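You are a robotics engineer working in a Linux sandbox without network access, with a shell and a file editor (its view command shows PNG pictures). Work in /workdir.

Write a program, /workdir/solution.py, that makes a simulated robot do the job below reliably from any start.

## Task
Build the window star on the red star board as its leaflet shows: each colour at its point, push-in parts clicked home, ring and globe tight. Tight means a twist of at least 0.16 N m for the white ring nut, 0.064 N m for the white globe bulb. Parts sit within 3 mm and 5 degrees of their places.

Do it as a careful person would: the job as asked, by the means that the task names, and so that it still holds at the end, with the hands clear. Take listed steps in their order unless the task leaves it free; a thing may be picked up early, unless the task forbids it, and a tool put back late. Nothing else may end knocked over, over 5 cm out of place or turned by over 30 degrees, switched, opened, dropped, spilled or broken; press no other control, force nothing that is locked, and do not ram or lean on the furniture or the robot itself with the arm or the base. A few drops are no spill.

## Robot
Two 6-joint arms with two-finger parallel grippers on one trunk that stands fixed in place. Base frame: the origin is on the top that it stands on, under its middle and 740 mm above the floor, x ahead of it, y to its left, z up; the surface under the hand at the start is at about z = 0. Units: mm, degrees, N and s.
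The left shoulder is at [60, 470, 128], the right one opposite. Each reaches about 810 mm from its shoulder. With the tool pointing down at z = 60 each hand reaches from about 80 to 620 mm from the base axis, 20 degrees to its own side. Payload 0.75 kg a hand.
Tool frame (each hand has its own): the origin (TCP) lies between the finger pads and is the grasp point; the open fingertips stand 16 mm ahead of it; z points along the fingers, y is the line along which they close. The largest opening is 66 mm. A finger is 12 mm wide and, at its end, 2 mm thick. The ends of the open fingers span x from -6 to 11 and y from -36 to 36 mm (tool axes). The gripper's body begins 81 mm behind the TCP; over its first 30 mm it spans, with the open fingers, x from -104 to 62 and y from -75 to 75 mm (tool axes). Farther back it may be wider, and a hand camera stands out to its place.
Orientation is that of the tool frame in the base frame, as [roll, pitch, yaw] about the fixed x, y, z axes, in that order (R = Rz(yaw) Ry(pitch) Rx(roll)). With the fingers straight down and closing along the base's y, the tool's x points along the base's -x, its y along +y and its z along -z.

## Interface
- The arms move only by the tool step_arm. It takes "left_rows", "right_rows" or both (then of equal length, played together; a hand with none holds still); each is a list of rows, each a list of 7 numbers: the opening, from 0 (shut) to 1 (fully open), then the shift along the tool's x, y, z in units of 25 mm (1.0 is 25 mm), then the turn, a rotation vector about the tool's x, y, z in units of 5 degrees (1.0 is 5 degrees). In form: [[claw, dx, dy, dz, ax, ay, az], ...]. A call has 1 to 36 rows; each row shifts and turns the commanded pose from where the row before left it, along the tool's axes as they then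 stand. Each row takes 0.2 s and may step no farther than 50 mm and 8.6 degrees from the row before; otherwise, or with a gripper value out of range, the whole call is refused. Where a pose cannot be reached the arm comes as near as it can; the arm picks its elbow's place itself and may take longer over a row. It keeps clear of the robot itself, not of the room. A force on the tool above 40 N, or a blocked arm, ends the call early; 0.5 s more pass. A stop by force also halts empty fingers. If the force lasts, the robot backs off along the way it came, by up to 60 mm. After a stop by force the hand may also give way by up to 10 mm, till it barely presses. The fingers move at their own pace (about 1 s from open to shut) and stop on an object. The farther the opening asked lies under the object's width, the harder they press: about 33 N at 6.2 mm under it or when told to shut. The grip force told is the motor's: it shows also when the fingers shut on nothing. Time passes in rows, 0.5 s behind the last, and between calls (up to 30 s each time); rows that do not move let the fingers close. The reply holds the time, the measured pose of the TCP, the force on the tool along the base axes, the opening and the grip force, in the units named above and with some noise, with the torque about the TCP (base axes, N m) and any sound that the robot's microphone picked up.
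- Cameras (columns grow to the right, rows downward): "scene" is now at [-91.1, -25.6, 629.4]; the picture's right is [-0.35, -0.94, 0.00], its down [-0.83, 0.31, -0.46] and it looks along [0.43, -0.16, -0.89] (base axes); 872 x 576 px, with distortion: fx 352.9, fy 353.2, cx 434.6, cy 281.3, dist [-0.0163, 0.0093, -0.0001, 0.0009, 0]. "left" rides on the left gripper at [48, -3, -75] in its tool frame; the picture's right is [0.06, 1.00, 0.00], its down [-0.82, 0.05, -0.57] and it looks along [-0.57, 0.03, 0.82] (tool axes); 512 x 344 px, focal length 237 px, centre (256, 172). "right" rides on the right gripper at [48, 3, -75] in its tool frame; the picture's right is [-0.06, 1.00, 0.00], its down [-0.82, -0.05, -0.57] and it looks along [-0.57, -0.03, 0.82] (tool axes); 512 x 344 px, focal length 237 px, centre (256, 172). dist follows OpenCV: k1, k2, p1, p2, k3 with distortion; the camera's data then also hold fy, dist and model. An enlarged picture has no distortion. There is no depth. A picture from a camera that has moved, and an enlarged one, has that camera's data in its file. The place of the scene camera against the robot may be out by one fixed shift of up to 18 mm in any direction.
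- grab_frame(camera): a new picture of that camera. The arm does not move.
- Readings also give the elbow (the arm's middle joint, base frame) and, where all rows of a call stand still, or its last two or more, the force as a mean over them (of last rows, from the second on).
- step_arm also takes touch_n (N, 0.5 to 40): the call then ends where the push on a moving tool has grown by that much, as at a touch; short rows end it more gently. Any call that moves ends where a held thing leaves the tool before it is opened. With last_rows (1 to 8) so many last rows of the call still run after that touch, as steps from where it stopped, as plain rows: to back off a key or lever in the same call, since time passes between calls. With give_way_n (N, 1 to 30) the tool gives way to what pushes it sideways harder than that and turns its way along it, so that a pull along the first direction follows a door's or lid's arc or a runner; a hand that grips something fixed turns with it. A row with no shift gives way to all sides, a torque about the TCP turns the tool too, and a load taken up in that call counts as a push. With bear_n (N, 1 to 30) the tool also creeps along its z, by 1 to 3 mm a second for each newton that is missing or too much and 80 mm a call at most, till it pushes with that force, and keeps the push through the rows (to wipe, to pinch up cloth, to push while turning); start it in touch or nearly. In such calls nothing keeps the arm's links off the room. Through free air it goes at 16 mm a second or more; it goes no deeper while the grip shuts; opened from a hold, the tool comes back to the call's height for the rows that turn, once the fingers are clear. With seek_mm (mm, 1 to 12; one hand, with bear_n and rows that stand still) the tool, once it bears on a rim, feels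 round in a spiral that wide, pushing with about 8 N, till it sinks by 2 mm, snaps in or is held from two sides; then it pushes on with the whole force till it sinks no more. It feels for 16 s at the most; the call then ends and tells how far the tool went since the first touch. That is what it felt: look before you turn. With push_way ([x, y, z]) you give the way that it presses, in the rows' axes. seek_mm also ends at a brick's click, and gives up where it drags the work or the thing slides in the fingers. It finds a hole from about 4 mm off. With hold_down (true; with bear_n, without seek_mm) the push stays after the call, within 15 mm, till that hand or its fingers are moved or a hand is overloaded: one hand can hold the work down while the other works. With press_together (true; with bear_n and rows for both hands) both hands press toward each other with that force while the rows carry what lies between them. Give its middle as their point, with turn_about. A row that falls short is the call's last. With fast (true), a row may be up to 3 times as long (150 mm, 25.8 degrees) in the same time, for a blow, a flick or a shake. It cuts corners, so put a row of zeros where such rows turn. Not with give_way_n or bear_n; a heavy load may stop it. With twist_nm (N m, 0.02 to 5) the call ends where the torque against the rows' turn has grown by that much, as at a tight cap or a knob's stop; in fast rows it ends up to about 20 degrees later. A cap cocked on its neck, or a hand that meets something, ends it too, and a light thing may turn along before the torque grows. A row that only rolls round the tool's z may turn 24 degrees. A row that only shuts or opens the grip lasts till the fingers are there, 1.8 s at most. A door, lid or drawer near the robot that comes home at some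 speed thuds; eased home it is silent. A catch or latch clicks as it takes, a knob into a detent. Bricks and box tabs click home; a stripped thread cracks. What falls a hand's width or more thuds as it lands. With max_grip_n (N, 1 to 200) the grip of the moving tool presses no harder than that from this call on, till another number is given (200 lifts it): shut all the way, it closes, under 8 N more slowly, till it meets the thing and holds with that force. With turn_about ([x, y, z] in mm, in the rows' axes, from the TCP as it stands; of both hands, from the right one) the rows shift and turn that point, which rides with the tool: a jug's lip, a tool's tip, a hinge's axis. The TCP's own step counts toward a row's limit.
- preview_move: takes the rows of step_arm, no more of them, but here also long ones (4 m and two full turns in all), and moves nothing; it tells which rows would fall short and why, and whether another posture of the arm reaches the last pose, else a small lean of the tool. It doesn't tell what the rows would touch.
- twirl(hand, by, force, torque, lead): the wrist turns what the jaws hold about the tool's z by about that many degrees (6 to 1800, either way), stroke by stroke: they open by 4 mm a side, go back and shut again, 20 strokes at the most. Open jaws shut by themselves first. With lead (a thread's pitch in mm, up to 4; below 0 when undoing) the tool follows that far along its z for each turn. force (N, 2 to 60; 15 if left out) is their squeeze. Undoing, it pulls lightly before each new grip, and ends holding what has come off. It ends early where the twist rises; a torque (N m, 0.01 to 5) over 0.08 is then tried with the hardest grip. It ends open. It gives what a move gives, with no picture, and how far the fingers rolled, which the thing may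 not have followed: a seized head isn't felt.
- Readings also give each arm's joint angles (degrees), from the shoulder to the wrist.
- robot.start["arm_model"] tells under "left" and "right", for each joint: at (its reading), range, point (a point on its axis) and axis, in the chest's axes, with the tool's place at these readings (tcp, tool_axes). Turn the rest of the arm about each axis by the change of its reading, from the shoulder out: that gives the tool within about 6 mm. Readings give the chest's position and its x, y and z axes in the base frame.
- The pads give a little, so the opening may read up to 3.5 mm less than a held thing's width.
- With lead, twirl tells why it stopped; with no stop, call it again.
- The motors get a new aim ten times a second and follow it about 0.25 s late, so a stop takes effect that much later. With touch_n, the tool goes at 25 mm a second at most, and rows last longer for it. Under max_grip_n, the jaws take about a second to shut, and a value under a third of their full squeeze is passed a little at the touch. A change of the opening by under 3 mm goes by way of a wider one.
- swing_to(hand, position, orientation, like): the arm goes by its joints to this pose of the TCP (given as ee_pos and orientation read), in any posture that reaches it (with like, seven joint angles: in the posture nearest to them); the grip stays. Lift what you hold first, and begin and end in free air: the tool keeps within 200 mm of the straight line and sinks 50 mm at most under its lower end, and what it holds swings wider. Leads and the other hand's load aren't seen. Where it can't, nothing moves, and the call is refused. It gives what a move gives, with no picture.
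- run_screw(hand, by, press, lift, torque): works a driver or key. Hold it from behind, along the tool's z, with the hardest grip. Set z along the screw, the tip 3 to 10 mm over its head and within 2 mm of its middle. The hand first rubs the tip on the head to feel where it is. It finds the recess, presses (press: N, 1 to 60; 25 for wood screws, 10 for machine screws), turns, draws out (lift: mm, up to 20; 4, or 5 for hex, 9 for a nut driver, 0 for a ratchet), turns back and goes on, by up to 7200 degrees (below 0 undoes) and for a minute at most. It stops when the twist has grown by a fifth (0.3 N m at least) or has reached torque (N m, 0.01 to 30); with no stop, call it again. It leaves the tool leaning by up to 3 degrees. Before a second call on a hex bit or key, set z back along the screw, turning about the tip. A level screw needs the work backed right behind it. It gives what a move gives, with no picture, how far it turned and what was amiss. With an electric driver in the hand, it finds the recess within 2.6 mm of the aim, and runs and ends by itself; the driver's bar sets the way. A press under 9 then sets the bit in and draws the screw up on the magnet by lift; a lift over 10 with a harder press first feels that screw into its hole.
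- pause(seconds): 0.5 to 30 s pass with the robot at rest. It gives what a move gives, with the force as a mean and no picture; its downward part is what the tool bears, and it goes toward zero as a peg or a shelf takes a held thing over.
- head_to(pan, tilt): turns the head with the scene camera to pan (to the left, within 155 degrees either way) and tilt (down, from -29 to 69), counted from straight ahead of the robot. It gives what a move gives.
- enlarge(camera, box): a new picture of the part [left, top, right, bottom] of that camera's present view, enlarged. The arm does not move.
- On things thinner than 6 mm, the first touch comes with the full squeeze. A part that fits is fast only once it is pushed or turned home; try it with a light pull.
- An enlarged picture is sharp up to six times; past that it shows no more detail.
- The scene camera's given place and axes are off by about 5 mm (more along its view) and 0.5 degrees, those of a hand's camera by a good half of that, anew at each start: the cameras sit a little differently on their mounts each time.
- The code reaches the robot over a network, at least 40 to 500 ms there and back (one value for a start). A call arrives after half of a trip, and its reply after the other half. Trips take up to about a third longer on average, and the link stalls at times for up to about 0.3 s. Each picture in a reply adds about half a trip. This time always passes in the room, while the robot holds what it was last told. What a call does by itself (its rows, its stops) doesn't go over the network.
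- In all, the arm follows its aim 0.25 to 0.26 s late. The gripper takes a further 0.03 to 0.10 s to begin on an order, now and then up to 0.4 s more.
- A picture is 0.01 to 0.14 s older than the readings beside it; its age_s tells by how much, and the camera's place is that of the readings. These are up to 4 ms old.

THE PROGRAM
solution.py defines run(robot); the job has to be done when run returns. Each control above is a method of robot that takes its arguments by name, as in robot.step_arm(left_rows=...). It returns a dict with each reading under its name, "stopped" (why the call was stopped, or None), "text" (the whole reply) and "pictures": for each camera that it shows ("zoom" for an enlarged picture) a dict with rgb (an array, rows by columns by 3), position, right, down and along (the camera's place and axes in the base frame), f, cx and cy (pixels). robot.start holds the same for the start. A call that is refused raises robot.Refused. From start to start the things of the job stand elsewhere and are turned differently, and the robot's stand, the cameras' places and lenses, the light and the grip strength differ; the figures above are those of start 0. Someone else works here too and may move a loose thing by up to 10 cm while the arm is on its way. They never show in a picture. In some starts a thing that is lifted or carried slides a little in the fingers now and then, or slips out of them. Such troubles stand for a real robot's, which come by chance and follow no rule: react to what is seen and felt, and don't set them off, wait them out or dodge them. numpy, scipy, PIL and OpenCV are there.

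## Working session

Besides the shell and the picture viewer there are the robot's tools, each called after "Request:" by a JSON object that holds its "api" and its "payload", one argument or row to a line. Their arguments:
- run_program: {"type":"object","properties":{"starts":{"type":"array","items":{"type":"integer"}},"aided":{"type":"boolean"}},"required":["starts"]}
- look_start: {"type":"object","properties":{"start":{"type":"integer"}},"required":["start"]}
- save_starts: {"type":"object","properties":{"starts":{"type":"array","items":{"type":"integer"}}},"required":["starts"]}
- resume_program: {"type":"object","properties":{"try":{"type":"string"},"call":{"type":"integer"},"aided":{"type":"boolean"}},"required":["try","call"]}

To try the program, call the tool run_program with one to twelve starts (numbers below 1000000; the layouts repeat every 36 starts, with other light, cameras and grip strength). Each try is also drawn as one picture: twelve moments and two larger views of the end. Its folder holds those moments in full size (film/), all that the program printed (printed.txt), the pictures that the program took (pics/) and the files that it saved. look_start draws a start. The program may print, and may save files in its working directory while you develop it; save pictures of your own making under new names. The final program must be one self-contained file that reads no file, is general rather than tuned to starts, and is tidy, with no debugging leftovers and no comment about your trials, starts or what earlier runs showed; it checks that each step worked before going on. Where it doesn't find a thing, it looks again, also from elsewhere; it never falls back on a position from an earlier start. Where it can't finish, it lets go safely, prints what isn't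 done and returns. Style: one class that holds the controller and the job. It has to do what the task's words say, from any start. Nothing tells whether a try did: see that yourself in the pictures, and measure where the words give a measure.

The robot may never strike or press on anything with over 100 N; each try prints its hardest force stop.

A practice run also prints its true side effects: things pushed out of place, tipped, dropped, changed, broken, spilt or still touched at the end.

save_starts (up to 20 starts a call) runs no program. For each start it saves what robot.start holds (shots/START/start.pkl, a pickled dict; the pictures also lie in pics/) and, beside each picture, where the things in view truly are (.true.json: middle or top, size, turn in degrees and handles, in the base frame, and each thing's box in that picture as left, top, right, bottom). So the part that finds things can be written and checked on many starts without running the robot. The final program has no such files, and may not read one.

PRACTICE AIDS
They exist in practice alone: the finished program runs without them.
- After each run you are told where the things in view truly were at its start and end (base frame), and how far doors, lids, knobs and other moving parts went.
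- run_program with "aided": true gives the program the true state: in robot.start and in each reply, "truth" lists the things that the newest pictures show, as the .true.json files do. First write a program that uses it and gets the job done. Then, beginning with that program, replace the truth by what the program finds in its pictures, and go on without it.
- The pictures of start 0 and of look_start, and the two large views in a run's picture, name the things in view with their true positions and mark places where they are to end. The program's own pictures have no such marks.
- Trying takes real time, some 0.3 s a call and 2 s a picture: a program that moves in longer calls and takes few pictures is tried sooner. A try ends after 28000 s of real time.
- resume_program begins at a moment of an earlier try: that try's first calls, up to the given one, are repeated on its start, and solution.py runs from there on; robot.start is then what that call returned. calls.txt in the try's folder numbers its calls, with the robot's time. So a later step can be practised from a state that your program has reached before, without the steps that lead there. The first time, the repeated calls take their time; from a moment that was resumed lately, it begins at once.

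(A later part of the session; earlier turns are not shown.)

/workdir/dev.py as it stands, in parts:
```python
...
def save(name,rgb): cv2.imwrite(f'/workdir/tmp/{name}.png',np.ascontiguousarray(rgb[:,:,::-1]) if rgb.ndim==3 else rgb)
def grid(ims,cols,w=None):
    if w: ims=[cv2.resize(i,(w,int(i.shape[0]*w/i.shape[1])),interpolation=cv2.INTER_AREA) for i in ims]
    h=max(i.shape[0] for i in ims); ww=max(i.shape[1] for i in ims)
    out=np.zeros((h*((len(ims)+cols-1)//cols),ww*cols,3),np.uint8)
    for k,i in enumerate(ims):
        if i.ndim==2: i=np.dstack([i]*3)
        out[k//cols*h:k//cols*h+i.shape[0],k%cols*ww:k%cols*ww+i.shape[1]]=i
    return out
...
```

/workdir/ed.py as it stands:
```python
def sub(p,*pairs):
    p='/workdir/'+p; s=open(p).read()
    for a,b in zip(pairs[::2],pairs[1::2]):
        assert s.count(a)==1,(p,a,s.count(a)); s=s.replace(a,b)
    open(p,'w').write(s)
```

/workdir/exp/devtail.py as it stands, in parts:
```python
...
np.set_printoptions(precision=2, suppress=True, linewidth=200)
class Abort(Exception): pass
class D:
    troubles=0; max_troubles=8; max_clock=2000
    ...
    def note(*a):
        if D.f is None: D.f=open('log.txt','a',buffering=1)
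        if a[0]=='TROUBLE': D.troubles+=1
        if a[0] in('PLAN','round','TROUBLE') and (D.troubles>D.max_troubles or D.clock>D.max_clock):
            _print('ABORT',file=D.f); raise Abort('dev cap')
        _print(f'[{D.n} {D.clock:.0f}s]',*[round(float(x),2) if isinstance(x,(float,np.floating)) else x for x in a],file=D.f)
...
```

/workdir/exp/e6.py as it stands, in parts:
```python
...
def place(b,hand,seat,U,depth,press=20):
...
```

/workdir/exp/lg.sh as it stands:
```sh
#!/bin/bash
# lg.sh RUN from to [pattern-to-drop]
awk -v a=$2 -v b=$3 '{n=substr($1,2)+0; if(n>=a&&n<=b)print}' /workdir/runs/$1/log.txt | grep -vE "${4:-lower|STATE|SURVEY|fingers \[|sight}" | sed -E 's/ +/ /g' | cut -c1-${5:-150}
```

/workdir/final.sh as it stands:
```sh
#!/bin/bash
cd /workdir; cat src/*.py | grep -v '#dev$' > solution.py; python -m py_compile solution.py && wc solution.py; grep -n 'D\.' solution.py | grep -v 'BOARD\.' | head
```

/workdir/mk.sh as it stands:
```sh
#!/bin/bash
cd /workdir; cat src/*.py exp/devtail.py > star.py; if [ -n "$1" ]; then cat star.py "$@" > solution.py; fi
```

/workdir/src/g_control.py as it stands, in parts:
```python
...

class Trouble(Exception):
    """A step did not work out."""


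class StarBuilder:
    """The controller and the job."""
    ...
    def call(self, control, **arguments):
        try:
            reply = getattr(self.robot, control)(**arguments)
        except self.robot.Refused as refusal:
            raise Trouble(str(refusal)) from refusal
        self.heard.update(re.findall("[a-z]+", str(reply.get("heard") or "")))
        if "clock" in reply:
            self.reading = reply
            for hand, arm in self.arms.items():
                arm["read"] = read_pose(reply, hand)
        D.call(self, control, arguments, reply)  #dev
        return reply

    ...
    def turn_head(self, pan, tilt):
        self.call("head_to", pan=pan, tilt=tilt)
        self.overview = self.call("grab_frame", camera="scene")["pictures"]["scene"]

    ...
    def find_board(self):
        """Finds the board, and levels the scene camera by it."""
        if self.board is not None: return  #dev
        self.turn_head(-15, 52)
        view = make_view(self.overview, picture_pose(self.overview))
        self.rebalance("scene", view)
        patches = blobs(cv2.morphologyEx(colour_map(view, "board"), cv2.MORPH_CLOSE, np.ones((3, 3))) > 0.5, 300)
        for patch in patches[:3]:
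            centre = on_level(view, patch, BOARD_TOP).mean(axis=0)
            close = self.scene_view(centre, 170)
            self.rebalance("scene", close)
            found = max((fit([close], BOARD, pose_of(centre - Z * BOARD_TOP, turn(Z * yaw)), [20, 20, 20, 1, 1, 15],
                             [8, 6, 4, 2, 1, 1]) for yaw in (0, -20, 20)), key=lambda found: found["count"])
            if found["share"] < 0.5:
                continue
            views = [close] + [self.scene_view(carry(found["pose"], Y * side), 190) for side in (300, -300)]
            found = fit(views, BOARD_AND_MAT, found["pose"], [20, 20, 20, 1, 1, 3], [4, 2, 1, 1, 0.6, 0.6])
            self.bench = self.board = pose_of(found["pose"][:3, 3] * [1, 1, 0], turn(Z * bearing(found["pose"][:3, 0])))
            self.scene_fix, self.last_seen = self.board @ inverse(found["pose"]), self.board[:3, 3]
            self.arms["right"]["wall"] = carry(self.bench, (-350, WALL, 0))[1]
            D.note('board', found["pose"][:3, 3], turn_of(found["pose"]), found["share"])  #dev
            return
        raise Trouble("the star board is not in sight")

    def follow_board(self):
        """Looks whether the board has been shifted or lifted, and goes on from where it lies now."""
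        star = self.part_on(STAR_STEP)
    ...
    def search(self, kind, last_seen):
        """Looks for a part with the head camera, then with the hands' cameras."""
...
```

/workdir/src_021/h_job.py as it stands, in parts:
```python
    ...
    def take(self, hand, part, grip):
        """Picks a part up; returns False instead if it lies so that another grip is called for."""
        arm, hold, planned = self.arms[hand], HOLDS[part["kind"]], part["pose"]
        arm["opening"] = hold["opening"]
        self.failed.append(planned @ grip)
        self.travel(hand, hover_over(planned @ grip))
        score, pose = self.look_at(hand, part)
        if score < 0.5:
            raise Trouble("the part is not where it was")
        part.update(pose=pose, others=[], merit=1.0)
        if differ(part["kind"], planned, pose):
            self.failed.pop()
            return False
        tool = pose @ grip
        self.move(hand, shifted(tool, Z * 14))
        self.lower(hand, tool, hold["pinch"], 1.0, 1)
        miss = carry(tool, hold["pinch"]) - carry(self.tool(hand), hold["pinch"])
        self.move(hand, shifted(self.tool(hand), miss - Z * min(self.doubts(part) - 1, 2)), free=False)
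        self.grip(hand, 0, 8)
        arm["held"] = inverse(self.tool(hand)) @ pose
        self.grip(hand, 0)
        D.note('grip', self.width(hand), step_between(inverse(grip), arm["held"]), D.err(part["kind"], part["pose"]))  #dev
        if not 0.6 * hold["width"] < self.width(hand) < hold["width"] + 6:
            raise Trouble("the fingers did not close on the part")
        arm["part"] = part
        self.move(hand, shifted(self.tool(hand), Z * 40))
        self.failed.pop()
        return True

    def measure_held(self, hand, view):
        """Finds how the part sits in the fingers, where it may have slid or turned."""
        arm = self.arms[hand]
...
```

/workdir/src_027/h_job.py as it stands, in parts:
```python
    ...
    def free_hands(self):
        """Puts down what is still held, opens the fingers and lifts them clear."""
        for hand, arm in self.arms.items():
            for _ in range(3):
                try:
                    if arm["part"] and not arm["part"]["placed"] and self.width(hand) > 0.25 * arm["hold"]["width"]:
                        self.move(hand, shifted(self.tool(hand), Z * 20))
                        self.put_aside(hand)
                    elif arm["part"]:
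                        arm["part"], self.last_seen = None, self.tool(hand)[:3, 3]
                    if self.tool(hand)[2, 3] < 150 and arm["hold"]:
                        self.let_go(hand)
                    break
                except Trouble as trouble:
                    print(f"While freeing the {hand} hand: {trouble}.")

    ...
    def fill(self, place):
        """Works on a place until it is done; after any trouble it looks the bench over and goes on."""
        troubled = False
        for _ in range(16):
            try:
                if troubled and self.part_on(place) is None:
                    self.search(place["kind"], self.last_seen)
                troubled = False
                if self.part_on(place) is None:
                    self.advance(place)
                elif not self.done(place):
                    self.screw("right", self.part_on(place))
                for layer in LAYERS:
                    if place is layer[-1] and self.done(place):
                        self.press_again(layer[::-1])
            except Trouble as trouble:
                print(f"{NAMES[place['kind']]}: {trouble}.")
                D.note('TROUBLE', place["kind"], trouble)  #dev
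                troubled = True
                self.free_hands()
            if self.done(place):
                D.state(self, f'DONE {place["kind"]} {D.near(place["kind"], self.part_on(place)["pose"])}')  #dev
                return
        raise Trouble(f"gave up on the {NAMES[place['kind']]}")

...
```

```bash
cd /workdir; python exp/sumlog.py 029 59 64 75 88 85 87 42 47 56 60 63 41; grep -h END runs/029_start*/log.txt; grep -h PRINT runs/029_start*/log.txt | cut -c1-170
```

```text
59: END 987s
64: @264 star(8 t0/25/25) T:whereitwas @279 star(7 t0/25/25) p1 | END 1400s
75: @272 star(8 t0/25/25) T:dropped @303 star(8 t0/25/25) p0 | END 1427s
88: END 1126s
85: END 1072s
87: @110 sleeve(1 t0/15/15) T:whereitwas @122 sleeve(1 t0/15/15) p1! | @577 cup(2 t0/15/15) p21 p2 | END 1208s
42: @70 holder(24 t98/12/12 >) @93 holder(15 t98/36/62) p1! | @251 sleeve(17 t96/14/14 >) @274 sleeve(11 t96/34/62) p-5! | @310 star(6 t0/25/25) T:whereitwas @331 star(8 t0/25/25) p1 | END 1320s
47: @238 sleeve(15 t0/25/25 >) @261 sleeve(0 t0/0/0) p1! | @779 globe(13 t180/35/15 >) @802 globe(5 t70/35/35) T:whereitwas @814 globe(4 t68/33/35) p-0 | END 1223s
56: @475 cup(2 t0/15/15) p23 p1 | @625 red(15 t74/16/4 >) @650 red(8 t86/31/55) p1! | END 1207s
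60: END 1144s
63: @555 cup(4 t0/15/15) p24 p22 p21 p22 p1 | @792 purple(5 t0/0/0) T:whereitwas @800 purple(5 t0/0/0) p2! | END 1472s
41: @13 fuse(13 t90/24/0 >) @48 fuse(0 t90/0/0) p1! | @692 blue(18 t76/18/4 >) @715 blue(8 t86/31/55) p-0! | END 1240s
[870 1240s] END {} {'snap': 12}
[883 1320s] END {} {'snap': 12}
[888 1223s] END {} {'snap': 12}
[874 1207s] END {} {'snap': 12}
[777 987s] END {} {'snap': 12}
[830 1144s] END {} {'snap': 12}
[915 1472s] END {} {'snap': 12}
[897 1400s] END {} {'snap': 12}
[860 1427s] END {} {'snap': 12}
[812 1072s] END {} {'snap': 12}
[873 1208s] END {} {'snap': 12}
[880 1126s] END {} {'snap': 12}
[870 1240s] PRINT The star is built.
[321 502s] PRINT gold star: the part is not where it was.
[883 1320s] PRINT The star is built.
[804 1084s] PRINT white globe bulb: the part is not where it was.
[888 1223s] PRINT The star is built.
[874 1207s] PRINT The star is built.
[777 987s] PRINT The star is built.
[830 1144s] PRINT The star is built.
[794 1243s] PRINT purple bulb: the part is not where it was.
[915 1472s] PRINT The star is built.
[267 414s] PRINT gold star: the part is not where it was.
[897 1400s] PRINT The star is built.
[293 461s] PRINT gold star: stopped in row 8 (left hand): the held thing left the tool; the commanded pose is now the measured one.
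[860 1427s] PRINT The star is built.
[812 1072s] PRINT The star is built.
[112 160s] PRINT green lamp sleeve: the part is not where it was.
[873 1208s] PRINT The star is built.
[880 1126s] PRINT The star is built.
```

View /workdir/runs/029_start59/film.png

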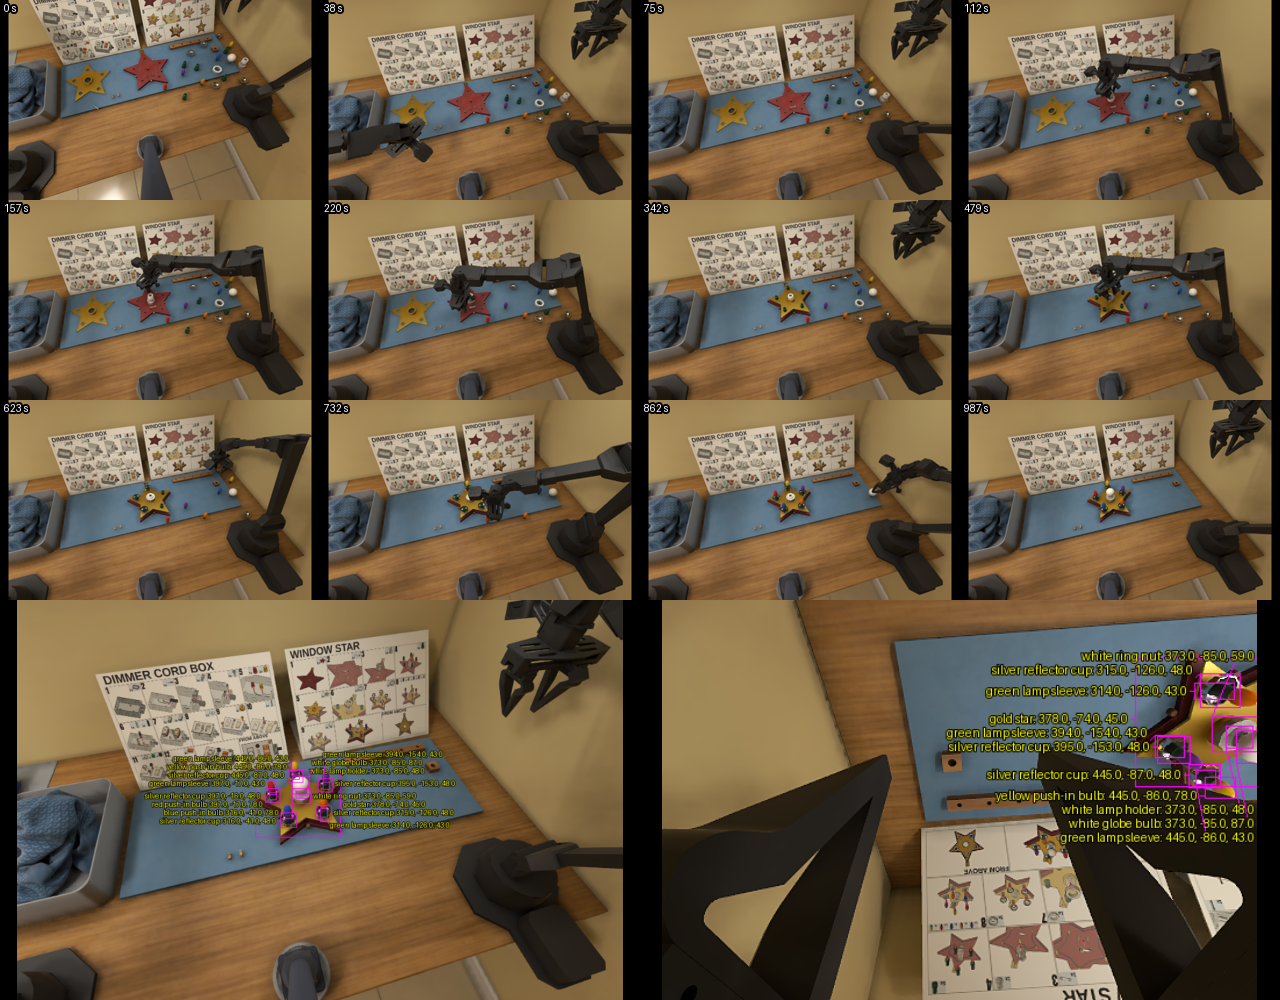

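```bash
cd /workdir && ls runs/029_start59/film runs/029_start59/pics | head -40; ls runs | tr '\n' ' '
```

```text
runs/029_start59/film:
00_0s.png
01_38s.png
02_75s.png
03_112s.png
04_157s.png
05_220s.png
06_342s.png
07_479s.png
08_623s.png
09_732s.png
10_862s.png
11_987s.png

runs/029_start59/pics:
000_left.json
000_left.png
000_right.json
000_right.png
000_scene.json
000_scene.png
004_scene.json
004_scene.png
005_zoom.json
005_zoom.png
006_zoom.json
006_zoom.png
007_zoom.json
007_zoom.png
008_zoom.json
008_zoom.png
009_zoom.json
009_zoom.png
010_zoom.json
010_zoom.png
012_zoom.json
012_zoom.png
013_zoom.json
013_zoom.png
014_zoom.json
002_start0 003_start0 004_start0 005_start0 005_start1 005_start11 005_start2 005_start5 005_start6 006_start2 006_start3 007_start1 007_start2 007_start3 007_start4 008_start2 008_start3 009_start2 010_start2 011_start2 012_start2 012_start3 013_start0 013_start3 014_start2 014_start3 015_start2 015_start3 016_start2 017_start2 018_start2 019_start2 020_start0 020_start1 020_start10 020_start11 020_start2 020_start3 020_start4 020_start5 020_start6 020_start7 020_start8 020_start9 021_start0 021_start1 021_start2 021_start4 021_start5 021_start8 022_start0 022_start10 022_start11 022_start12 022_start13 022_start14 022_start3 022_start4 022_start5 022_start6 022_start7 022_start9 023_start12 024_start0 024_start11 024_start12 024_start14 024_start15 024_start16 024_start17 024_start3 024_start4 024_start5 024_start6 024_start9 025_start37 025_start38 025_start39 025_start40 025_start43 025_start44 025_start46 025_start49 025_start50 025_start51 025_start52 025_start53 026_start52 027_start18 027_start19 027_start20 027_start21 027_start22 027_start23 027_start24 027_start25 027_start26 027_start27 027_start28 027_start29 028_start23 028_start3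 029_start41 029_start42 029_start47 029_start56 029_start59 029_start60 029_start63 029_start64 029_start75 029_start85 029_start87 029_start88 
```

```bash
cd /workdir && python - <<'E'
from dev import *
ims=[]
for r in sorted(glob.glob('runs/024_start*')+glob.glob('runs/027_start*')+glob.glob('runs/029_start*')+glob.glob('runs/025_start*'),key=lambda r:int(r.split('start')[1])):
    im=cv2.imread(r+'/film.png')[:,:,::-1][800:900,880:1060].copy()
    im=cv2.resize(im,None,fx=1.3,fy=1.3,interpolation=cv2.INTER_CUBIC)
    cv2.putText(im,r.split('start')[1],(3,14),0,.5,(255,255,0),1); ims.append(im)
save('a',grid(ims,6))
ims=[cv2.imread(f'runs/029_start59/pics/{n:03d}_zoom.png')[:,:,::-1] for n in (5,6,7,9,10)]
save('b',grid(ims,2,700))
E
```

```text
(no output)
```

View /workdir/tmp/b.png

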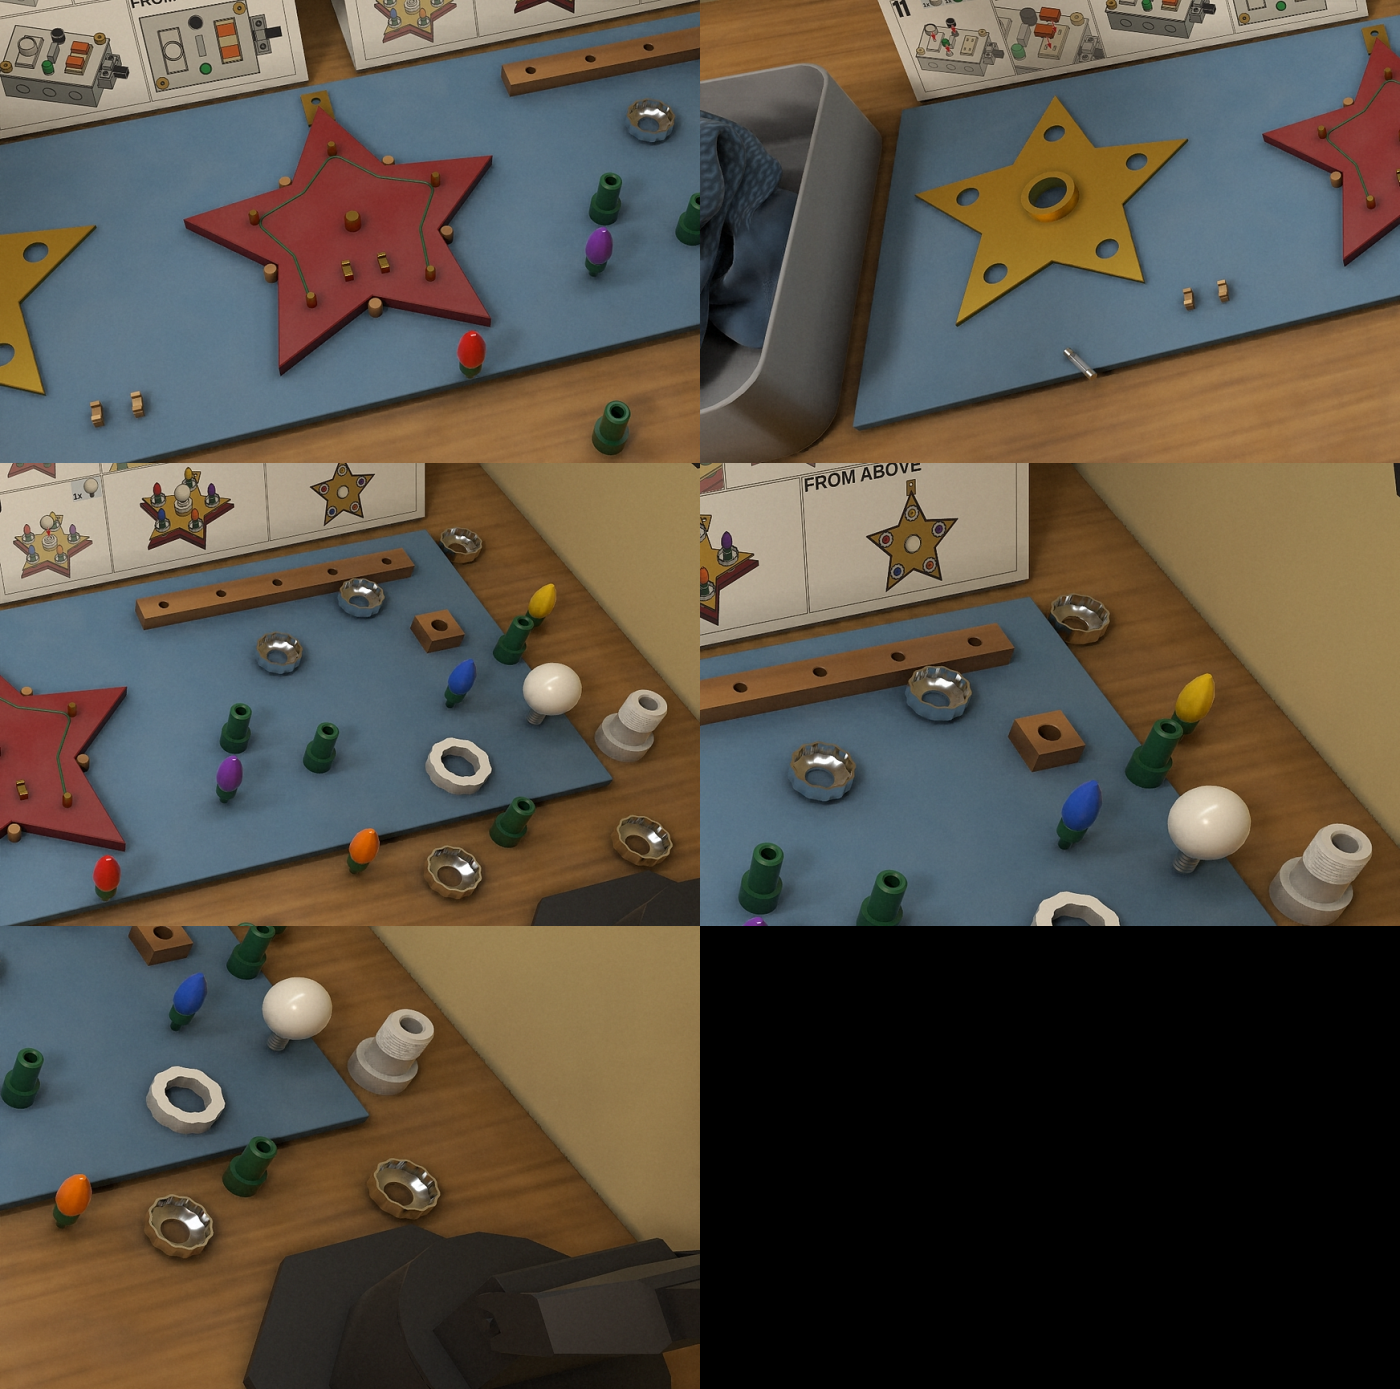

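```bash
cd /workdir && python - <<'E'
from dev import *
ims=[]
for r in sorted(glob.glob('runs/024_start*')+glob.glob('runs/027_start*')+glob.glob('runs/029_start*')+glob.glob('runs/025_start*'),key=lambda r:int(r.split('start')[1])):
    im=cv2.imread(r+'/pics/007_zoom.png')[:,:,::-1][0:110,150:310].copy()
    cv2.putText(im,r.split('start')[1],(3,14),0,.5,(0,0,0),1); ims.append(im)
save('a',grid(ims,8))
E
```

```text
(no output)
```

View /workdir/tmp/a.png

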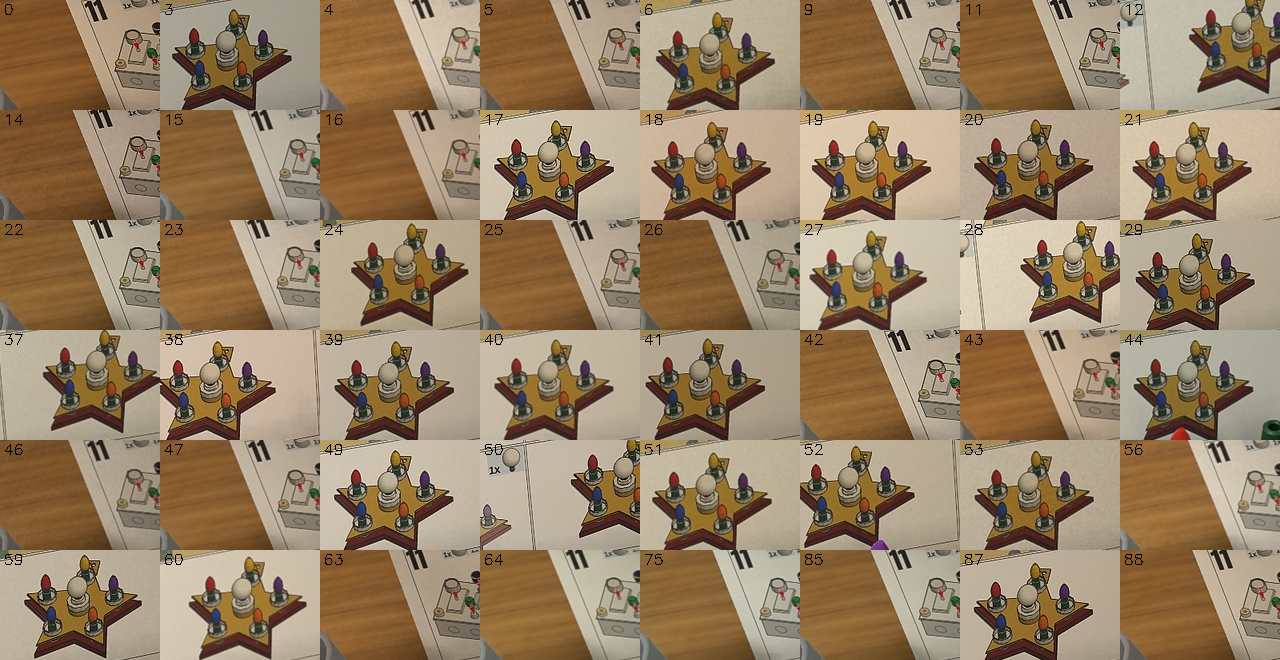

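```bash
cd /workdir && exp/lg.sh 029_start63 555 650 'lower|STATE|SURVEY|fingers \[|sight|push' 170; echo; exp/lg.sh 029_start63 566 585 'STATE' 150;  echo; exp/lg.sh 027_start24 625 660 'lower|STATE|SURVEY|fingers \[|sight' 150; echo; exp/lg.sh 027_start27 690 712 'STATE|SURVEY|fingers \[|sight' 170
```

```text
[555 876s] look cup [ 0.39 -0.61 1.4 0.12 -0.19 -0. ] 0.82 err [ -1.9 -34.9 1.4] tilt 0/0
[555 876s] PLAN cup right 3.99 [ 177.46 -565.53 7. ] tilts 0 15 15 open 52 rest None merit 1.06 0
[557 883s] look cup [ 0.24 -2.08 1.06 -0.08 0.04 0. ] 0.96 
[564 892s] last [-0.17 0.11 0.08] 0.35
[566 896s] grip 36.3 [ 0.49 -0. -0.89 0.25 -0.21 -0.18] 
[569 905s] held [ 0.78 -0.1 -1.82 -0.46 -0. -0.12] 0.65 
[569 905s] mouth [-0.32 0.05 -0.02] 0.29 23.16
[584 928s] PRESSED cup 0 23.68 0
[588 932s] held [ 0.25 0.15 -0.43 0.62 -1.34 0.18] 0.65 
[588 932s] mouth [-1.16 0.33 -0.19] 0.29 24.21
[603 954s] PRESSED cup 1 22.19 0
[607 958s] held [-0.24 -0.07 0.5 -0.54 -0.04 -0.16] 0.64 
[607 958s] mouth [-1.09 0.19 -0.16] 0.31 25.88
[615 970s] PRESSED cup 2 21.36 0
[619 974s] held [ 0.24 0.03 -0.51 0.41 0.15 0.12] 0.66 
[619 974s] mouth [-0.97 0.35 -0.14] 0.3 25.17
[633 995s] PRESSED cup 3 22.43 0
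[637 999s] held [-0.62 -0.01 1.27 -0.39 0.06 -0.11] 0.65 
[637 999s] mouth [-0.71 0.1 -0.13] 0.3 25.14

[566 896s] grip 36.3 [ 0.49 -0. -0.89 0.25 -0.21 -0.18] 
[569 905s] held [ 0.78 -0.1 -1.82 -0.46 -0. -0.12] 0.65 
[569 905s] mouth [-0.32 0.05 -0.02] 0.29 23.16
[571 910s] lower [ 0.04 0.46 -3.51] 0.09
[572 911s] lower [ 0.38 0.56 -3.13] 0.04
[573 913s] lower [-1.17 -1.03 -3.13] -0.53
[574 914s] lower [0.23 0.83 1.85] 0.22
[575 916s] lower [ 0.2 -0.84 -1.03] -3.12
[578 920s] lower [-0.81 0.56 -4.24] 0.0
[579 922s] lower [ 0.82 0.15 -2.38] 0.13
[580 923s] lower [ 1.21 -0.91 -1.49] -1.7
[581 924s] lower [-0.71 -0. -1.07] -0.98
[582 926s] push 0.0 [ 0.92 0.29 23.73] 2.07 
[583 927s] push 0.0 [ 0.97 0.29 23.71] 5.77 
[584 928s] push 2.0 [ 0.84 0.25 23.68] 9.89 
[584 928s] PRESSED cup 0 23.68 0

[627 801s] last [-0.21 0.25 -0.98] -0.21
[628 802s] last [-0.02 -0.7 -0.09] 0.34
[630 805s] grip 16.7 [-3.25 -0.02 -1.88 -0.23 -0.39 -0.19] err [ 1. -1.3 -0.6] tilt 0/0
[633 811s] held [ 0.46 -0. 0.21 -0.03 -0.85 0.01] 0.59 err [-0.2 -0.5 0.9] tilt 2/2
[633 811s] mouth [ 0.23 -1.07 -0.16] 0.55 46.44
[645 825s] push 0.0 [ 0.15 -0.34 11.75] 0.31 T [446, -85, 89] 1 -92
[646 826s] push 0.0 [ 0.59 -0.32 10.08] 0.69 T [446, -85, 87] 1 -92
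[647 826s] push 0.0 [ 0.54 -0.41 7.38] -0.17 T [446, -85, 85] 2 -92
[648 827s] push 0.0 [ 0.42 -0.46 4.5 ] -0.45 T [446, -85, 82] 2 -92
[649 828s] push 0.0 [ 0.28 -0.38 1.66] 2.09 T [446, -85, 79] 3 -92
[650 829s] > step_arm {'heard': 'snap'} 
[650 829s] push 0.0 [ 0.38 -0.33 0.27] 4.34 T [446, -85, 78] 3 -92
[650 829s] PRESSED yellow 0 0.27 1
[652 831s] > step_arm {'heard': 'pop'} 
[653 832s] AGAIN yellow 1
[660 840s] last [-1.32 -1.09 -0.22] -0.27

[690 922s] lower [ 0.61 0.52 -3.16] -1.36
[691 923s] lower [ 0.14 0.13 -1.85] -0.1
[692 924s] push 0.0 [-0.11 -0.08 11.84] 0.46 
[693 925s] push 0.0 [-0.33 0.25 8.43] 0.39 
[694 926s] push 0.0 [-0.35 0.57 5.36] 0.85 
[695 927s] push 0.0 [-0.06 0.28 2.3 ] -1.15 
[696 928s] > step_arm {'heard': 'snap'} 
[696 928s] push 0.0 [-0.57 -0.07 1.33] 5.5 
[696 928s] PRESSED purple 0 1.33 1
[699 931s] PLAN globe right 2.93 [ 419.09 -476.52 41. ] tilts 0 25 25 open 56 rest None merit 1.07 0
[700 935s] > step_arm {'heard': 'thud'} 
[701 935s] look globe [16.77 17.99 0.87 -0. 0.01 0. ] -0.43 err [-3. -4.6 13.9] tilt 0/70
[701 935s] PRINT white globe bulb: the part is not where it was.
[701 935s] TROUBLE globe the part is not where it was
[707 941s] follow [ 0.14 -0.48 0.17 0.09 -0.41 -0.81] 0.49 1.65
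[707 941s] PLAN globe right 8.2 [ 438.99 -404.25 27.7 ] tilts 70 37 35 open 56 rest None merit 0.97 3
[709 946s] look globe [ 1.15 -0.56 1.09 0.38 -2.81 6.84] 1.03 
```

```bash
cd /workdir && grep -l CRASH runs/02[4-9]_start*/log.txt; python - <<'E'
import glob,re,numpy as np
for f in sorted(glob.glob('runs/027_start*/log.txt')+glob.glob('runs/029_start*/log.txt')):
    t=open(f).read(); out=[]
    for m in re.finditer(r'stroke True ([\d.]+) .*\n(?:.*>.*\n)*.*tighten \[([^\]]*)\]',t):
        v=np.array(m.group(2).split(),float); out.append(f'{float(m.group(1)):.0f}deg n{len(v)} {v[0]:.2f}->{v[-3:].mean():.2f}')
    print(f[5:16],' | '.join(out))
E
```

```text
027_start18 1103deg n8 0.09->0.35 | 922deg n7 0.01->0.35
027_start19 505deg n28 -0.01->0.01 | 1080deg n12 0.00->0.35 | 928deg n5 -0.03->0.27
027_start20 1085deg n13 0.05->0.37 | 900deg n5 0.05->0.26
027_start21 1095deg n10 0.08->0.34 | 904deg n4 0.08->0.19
027_start22 1113deg n12 0.06->0.32 | 903deg n4 -0.03->0.26
027_start23 1115deg n8 -0.03->0.32
027_start24 1071deg n25 -0.01->0.36 | 903deg n3 0.04->0.15
027_start25 1095deg n14 0.05->0.36 | 916deg n8 0.04->0.25
027_start26 1094deg n19 0.03->0.35 | 901deg n4 0.05->0.29
027_start27 1104deg n11 0.06->0.34 | 922deg n6 0.08->0.28
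027_start28 1112deg n7 0.05->0.34 | 917deg n7 0.02->0.16
027_start29 1081deg n12 0.06->0.35 | 920deg n10 -0.05->0.15
029_start41 1096deg n13 0.05->0.36 | 903deg n4 0.05->0.27
029_start42 1081deg n12 -0.05->0.37 | 901deg n4 0.04->0.26
029_start47 1097deg n14 0.04->0.35 | 898deg n5 -0.05->0.14
029_start56 1099deg n12 0.10->0.34 | 904deg n4 0.04->0.17
029_start59 1085deg n11 0.04->0.32 | 900deg n4 0.04->0.28
029_start60 1084deg n13 0.04->0.33 | 902deg n4 0.07->0.26
029_start63 1103deg n14 0.08->0.32 | 931deg n4 -0.04->0.23
029_start64 1116deg n7 0.07->0.34 | 920deg n7 0.04->0.14
029_start75 1092deg n13 0.03->0.32 | 900deg n7 0.04->0.21
029_start85 1091deg n7 0.02->0.32 | 901deg n4 0.06->0.18
029_start87 1116deg n14 0.11->0.34 | 915deg n7 0.04->0.19
029_start88 1119deg n9 0.01->0.32 | 902deg n5 0.07->0.24
```

```bash
cd /workdir && cp -r src src_029
python - <<'E'
from ed import sub
import re,glob
sub('src/g_control.py','''

class Trouble(Exception):
    """A step did not work out."""
''','''
# What is raised where a step does not work out, or a picture cannot be made sense of.
TROUBLES = (RuntimeError, ValueError, cv2.error)
''',
'''        """Finds the board, and levels the scene camera by it."""
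        if self.board is not None: return  #dev
        self.turn_head(-15, 52)
''','''        """Turns the head until the board is found."""
        if self.board is not None: return  #dev
        for pan, tilt in ((-15, 52), (5, 45), (-40, 45), (40, 55), (-75, 55)):
            self.turn_head(pan, tilt)
            if self.locate_board():
                return
        raise Trouble("the star board is not in sight")

    def locate_board(self):
        """Measures the board in the head's present view and levels the camera by it; tells whether it was there."""
''','''            return
        raise Trouble("the star board is not in sight")

    def follow_board''','''            return True
        return False

    def follow_board''')
for f in glob.glob('src/*.py'):
    s=open(f).read(); s=s.replace('raise Trouble(','raise RuntimeError(').replace('except Trouble as','except TROUBLES as'); open(f,'w').write(s)
s=open('exp/devtail.py').read().replace('class Abort(Exception): pass','class Abort(Exception): pass\nTrouble=RuntimeError'); open('exp/devtail.py','w').write(s)
sub('src/h_job.py','''D.note('TROUBLE', place["kind"], trouble)  #dev''','''D.note('TROUBLE', place["kind"], trouble, '' if type(trouble) is RuntimeError else 'CRASH ' + traceback.format_exc())  #dev''')
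E
./final.sh; grep -n Trouble solution.py; awk 'length>120{print NR": "length}' solution.py | wc -l; awk 'length>120{print NR": "$0}' solution.py; python - <<'E'
import ast,re,collections
s=open('/workdir/solution.py').read(); t=ast.parse(s)
words=collections.Counter(re.findall(r'[A-Za-z_]\w*',s))
names=[n.name for n in ast.walk(t) if isinstance(n,(ast.FunctionDef,ast.ClassDef))]+[x.id for n in t.body if isinstance(n,ast.Assign) for x in ast.walk(n.targets[0]) if isinstance(x,ast.Name)]
print('unused',[n for n in names if words[n]<2])
for f in ast.walk(t):
    if isinstance(f,ast.FunctionDef):
        loads={x.id for x in ast.walk(f) if isinstance(x,ast.Name) and isinstance(x.ctx,ast.Load)}
        st={x.id for x in ast.walk(f) if isinstance(x,ast.Name) and isinstance(x.ctx,ast.Store)}|{a.arg for a in f.args.args}
        if st-loads-{'_','self'}: print(f.name,st-loads-{'_','self'})
keys=collections.Counter(re.findall(r'"([a-z_]+)"',s)); print([k for k,c in keys.items() if c==1 and re.search(f'"{k}":',s)])
E
```

```text
  2071  13079 106388 solution.py
50
168:                picture=start["pictures"][hand], sightings=[], wall=-math.inf, slack=USUAL_SLACK.copy(), lead=np.zeros(6),
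201:     moves = np.array([carry(forward(arm, joints + step), point) for step in 0.1 * np.eye(6)]) - carry(forward(arm, joints), point)
257:     rims += [[radius, height - centre, 1, 0, math.tau * k / 16, 1, 0, 1, 0] for radius, height in grooves for k in range(16)]
358: TILTS = (0, 180, *(way * tilt for tilt in (15, 25, 35, 45, 55, 62, 70, 90, 110, 125, 135, 145, 155, 165) for way in (1, -1)))
389:     "fuse": lathe([(0, 0), (3.2, 0), (3.2, 6), (2.9, 6), (2.9, 26), (3.2, 26), (3.2, 32), (0, 32)], [(32, "glass")], 16),
391:                       (9.5, 34), (8.8, 39), (7.3, 44), (5.0, 49), (2.2, 54), (0, 54)], [(22.5, "green"), (54, colour)], 27)
402:         return pose_of(Z * (height + rise * math.sin(math.radians(min(abs(tilt), 90))) ** 2) - rotation @ pinch, rotation)
423:     "holder": [holding(38, 52, -18), holding(28, 42, 14, tilts=TOP_TILTS), holding(50, 66, 0, pinch=(3.7, 0, 9), **BY_THE_ENDS)],
424:     "sleeve": [holding(22, 36, -13), holding(16, 30, 12, tilts=TOP_TILTS), holding(40, 56, 0, pinch=(3.7, 0, 10), **BY_THE_ENDS)],
439:     return {"kind": kind, "poses": poses, "entry": entry, "force": force, "socket": socket, "twist": twist, "thread": thread}
464: TILES = [*((x, y, 20) for y in (-410, -150, 110, 330) for x in (65, -165)), (240, -480, 20), (-350, -170, 20), (-350, 250, 20)]
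465: SPOTS = [*((-195, y, 0) for y in (60, 0, 120, -60, -120, -180)), *((x, y, MAT_TOP) for y in (-210, -290, 290) for x in (30, -50))]
495:             "glass": lambda: ramp(faded(view, red - blue), 0.04, 0.2) * ramp(light, 45, 70) * ramp(abs(red + blue), 0.5, 0.3)
582:     square = dict(view, centre=view["centre"] - corner, cover=cv2.warpAffine(view["cover"], shift, size, borderValue=255),
583:                   rgb=cv2.warpAffine(view["rgb"], shift, size, flags=cv2.INTER_NEAREST, borderMode=cv2.BORDER_REPLICATE))
762:                    ((-104, -90), (164, 171), (0, 21)), ((-104, -90), (191, 198), (0, 21)), ((-150, 200), (445, 800), (0, 150))])
804:     """The distance of points from the table, and from the mat and the deck (the board, later the gold star) with a margin round them."""
946:         cost += pose_cost(room, arm, [tool, hover_over(tool), *(shifted(tool, Z * up) for up in (7, 16, lift))], opening)
983:     grips = [(spin, pose_of(0 * X, turn(Z * spin)) @ inverse(arm["held"])) for spin in range(0, 360, 72 if kind == "star" else 12)]
1063:     """The pose slid along the line of sight onto each level, as (how far it floats or cuts in, pose); the best first."""
1119:             inside, outside = (pick(colour_map(view, colour), (pixels + way * across)[colours == colour]) for way in (-2.5, 2.5))
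1149:         fill = [sample(colour_map(view, colour), inside[edges["colours"] == colour]) for colour in set(edges["colours"][painted])]
1160:         found = fit([view], SHAPES[kind], rests(room, kind, pose, eye)[0][1], [5, 5, 1.5, lean_doubt, lean_doubt, 12], spreads)
1185:         promising = rank < (2 if best["merit"] < 0.45 else 8 if best["merit"] < 0.9 else 4) and score > guesses[0][0] - 0.15
1190:         if part["merit"] > max(best["merit"] - 0.25, 0.5) and all(differ(kind, part["pose"], pose) for pose in (best["pose"], *best["others"])):
1199:         return found["count"] * (1 - 0.33 / max(found["share"], 0.01)) - 2.5 * math.log1p(change ** 2) ** 0.5 - change / 5
1209:     return likeliest([found] + [fit([view], SHAPES["globe"], start, [2, 2, 2, 3, 3, 3], [0.7, 0.35]) for start in starts], prior)
1245:     return np.linalg.norm(first[:3, 3] - second[:3, 3]) > 8 or (min(angle, 180 - angle) if kind == "fuse" else angle) > 10
1267:                 best = max((recognise(room, view, kind, rays_of(small, pixel), (LOOKS[kind][2] + LOOKS[kind][3])[:1 if upright else None])
1359:             rows = [np.r_[arm["opening"] / FULL_OPENING, step[:3, 3] / 25, turn_of(step) / 5].tolist() for step in steps]
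1413:         rows = [[arm["opening"] / FULL_OPENING, 0, 0, 0, 0, 0, angle / 5] for angle in [degrees / count] * count + [0] * rest]
1425:         edge = [carry(self.bench, [LEAFLET_FOOT, LEAFLET_END, 0] + turn(Y * LEAFLET_LEAN) @ Z * up) for up in range(0, 310, 15)]
1438:         self.swing(hand, route(self.room(part), arm, self.joints(hand), joints, max(self.width(hand), arm["opening"]), load))
1568:         found = fit([inside], finger_drawing(self.width(hand)), np.eye(4), [3, 3, 3, 0.3, 0.3, 0.3], [3, 2, 1, 0.5, 0.4])
1570:             arm["sightings"].append({"joints": None, "seen": inverse(inside["pose"]) @ found["pose"], "target": np.eye(4),
1626:             kinds = [kind for kind in wanted - Counter(part["kind"] for part in sure) if (kind == "star") == (radius > 200)]
1648:         seen = find_parts(self.room(), view, [kind], [part for part in self.parts if part["placed"] or part["kind"] != kind])
1649:         return max(seen, key=lambda part: part["merit"] - np.linalg.norm(part["pose"][:3, 3] - point) / 200, default=None)
1662:                               if other["placed"] or not overlap(part, other, 20 if other["kind"] == kind else 12)] + [part]
1679:         score, pose = max((refit(view, kind, pose) for pose in (part["pose"], *part["others"])), key=lambda found: found[0])
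1683:         """Lowers the open fingers to a pose, or onto the bench just above it, and shuts them lightly; returns how far off they are."""
1768:         found = max((fit([view], shape, pose_of(centre + shift), [2, 2, 0.5, 0.5, 0.5, 0.1], [1, 0.6, 0.4, 0.25, 0.2], pose_of(centre))
1819:             shift = self.sight_place(hand, place, put) + math.sqrt(max(attempt - 1, 0)) * heading(137 * (attempt + len(self.failed)))
1886:         """Turns on in small steps until the part withstands twice a twist, or the fingers slip; tells whether it is tight."""
1900:             joints = joints_for(arm, pose_of(part["pose"][:3, 3] + Z * (hold["height"] + hold["pinch"][2] - sunk), DOWN))
1939:                 plan = plan_transfer(room, self.arms[hand], part["kind"], hold or HOLDS[part["kind"]], pose, goals, lift)
1954:         """The best next move towards filling a place: straight there, by a stopover, or by clearing a neighbour away."""
1962:             return plan["cost"] + (0 if plan is NO_PLAN else 20 * max(0.85 - plan["part"]["merit"], 0) + 2 * self.doubts(plan["part"]))
1965:         parts = sorted(self.loose(place["kind"]), key=lambda part: np.linalg.norm(part["pose"][:3, 3] - goals[0][:3, 3]))
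2067:         print("Not done: " + ", ".join(f"{count} {name}" for name, count in missing.items()) if missing else "The star is built.")
unused ['__init__']
['tilts', 'roll']
```

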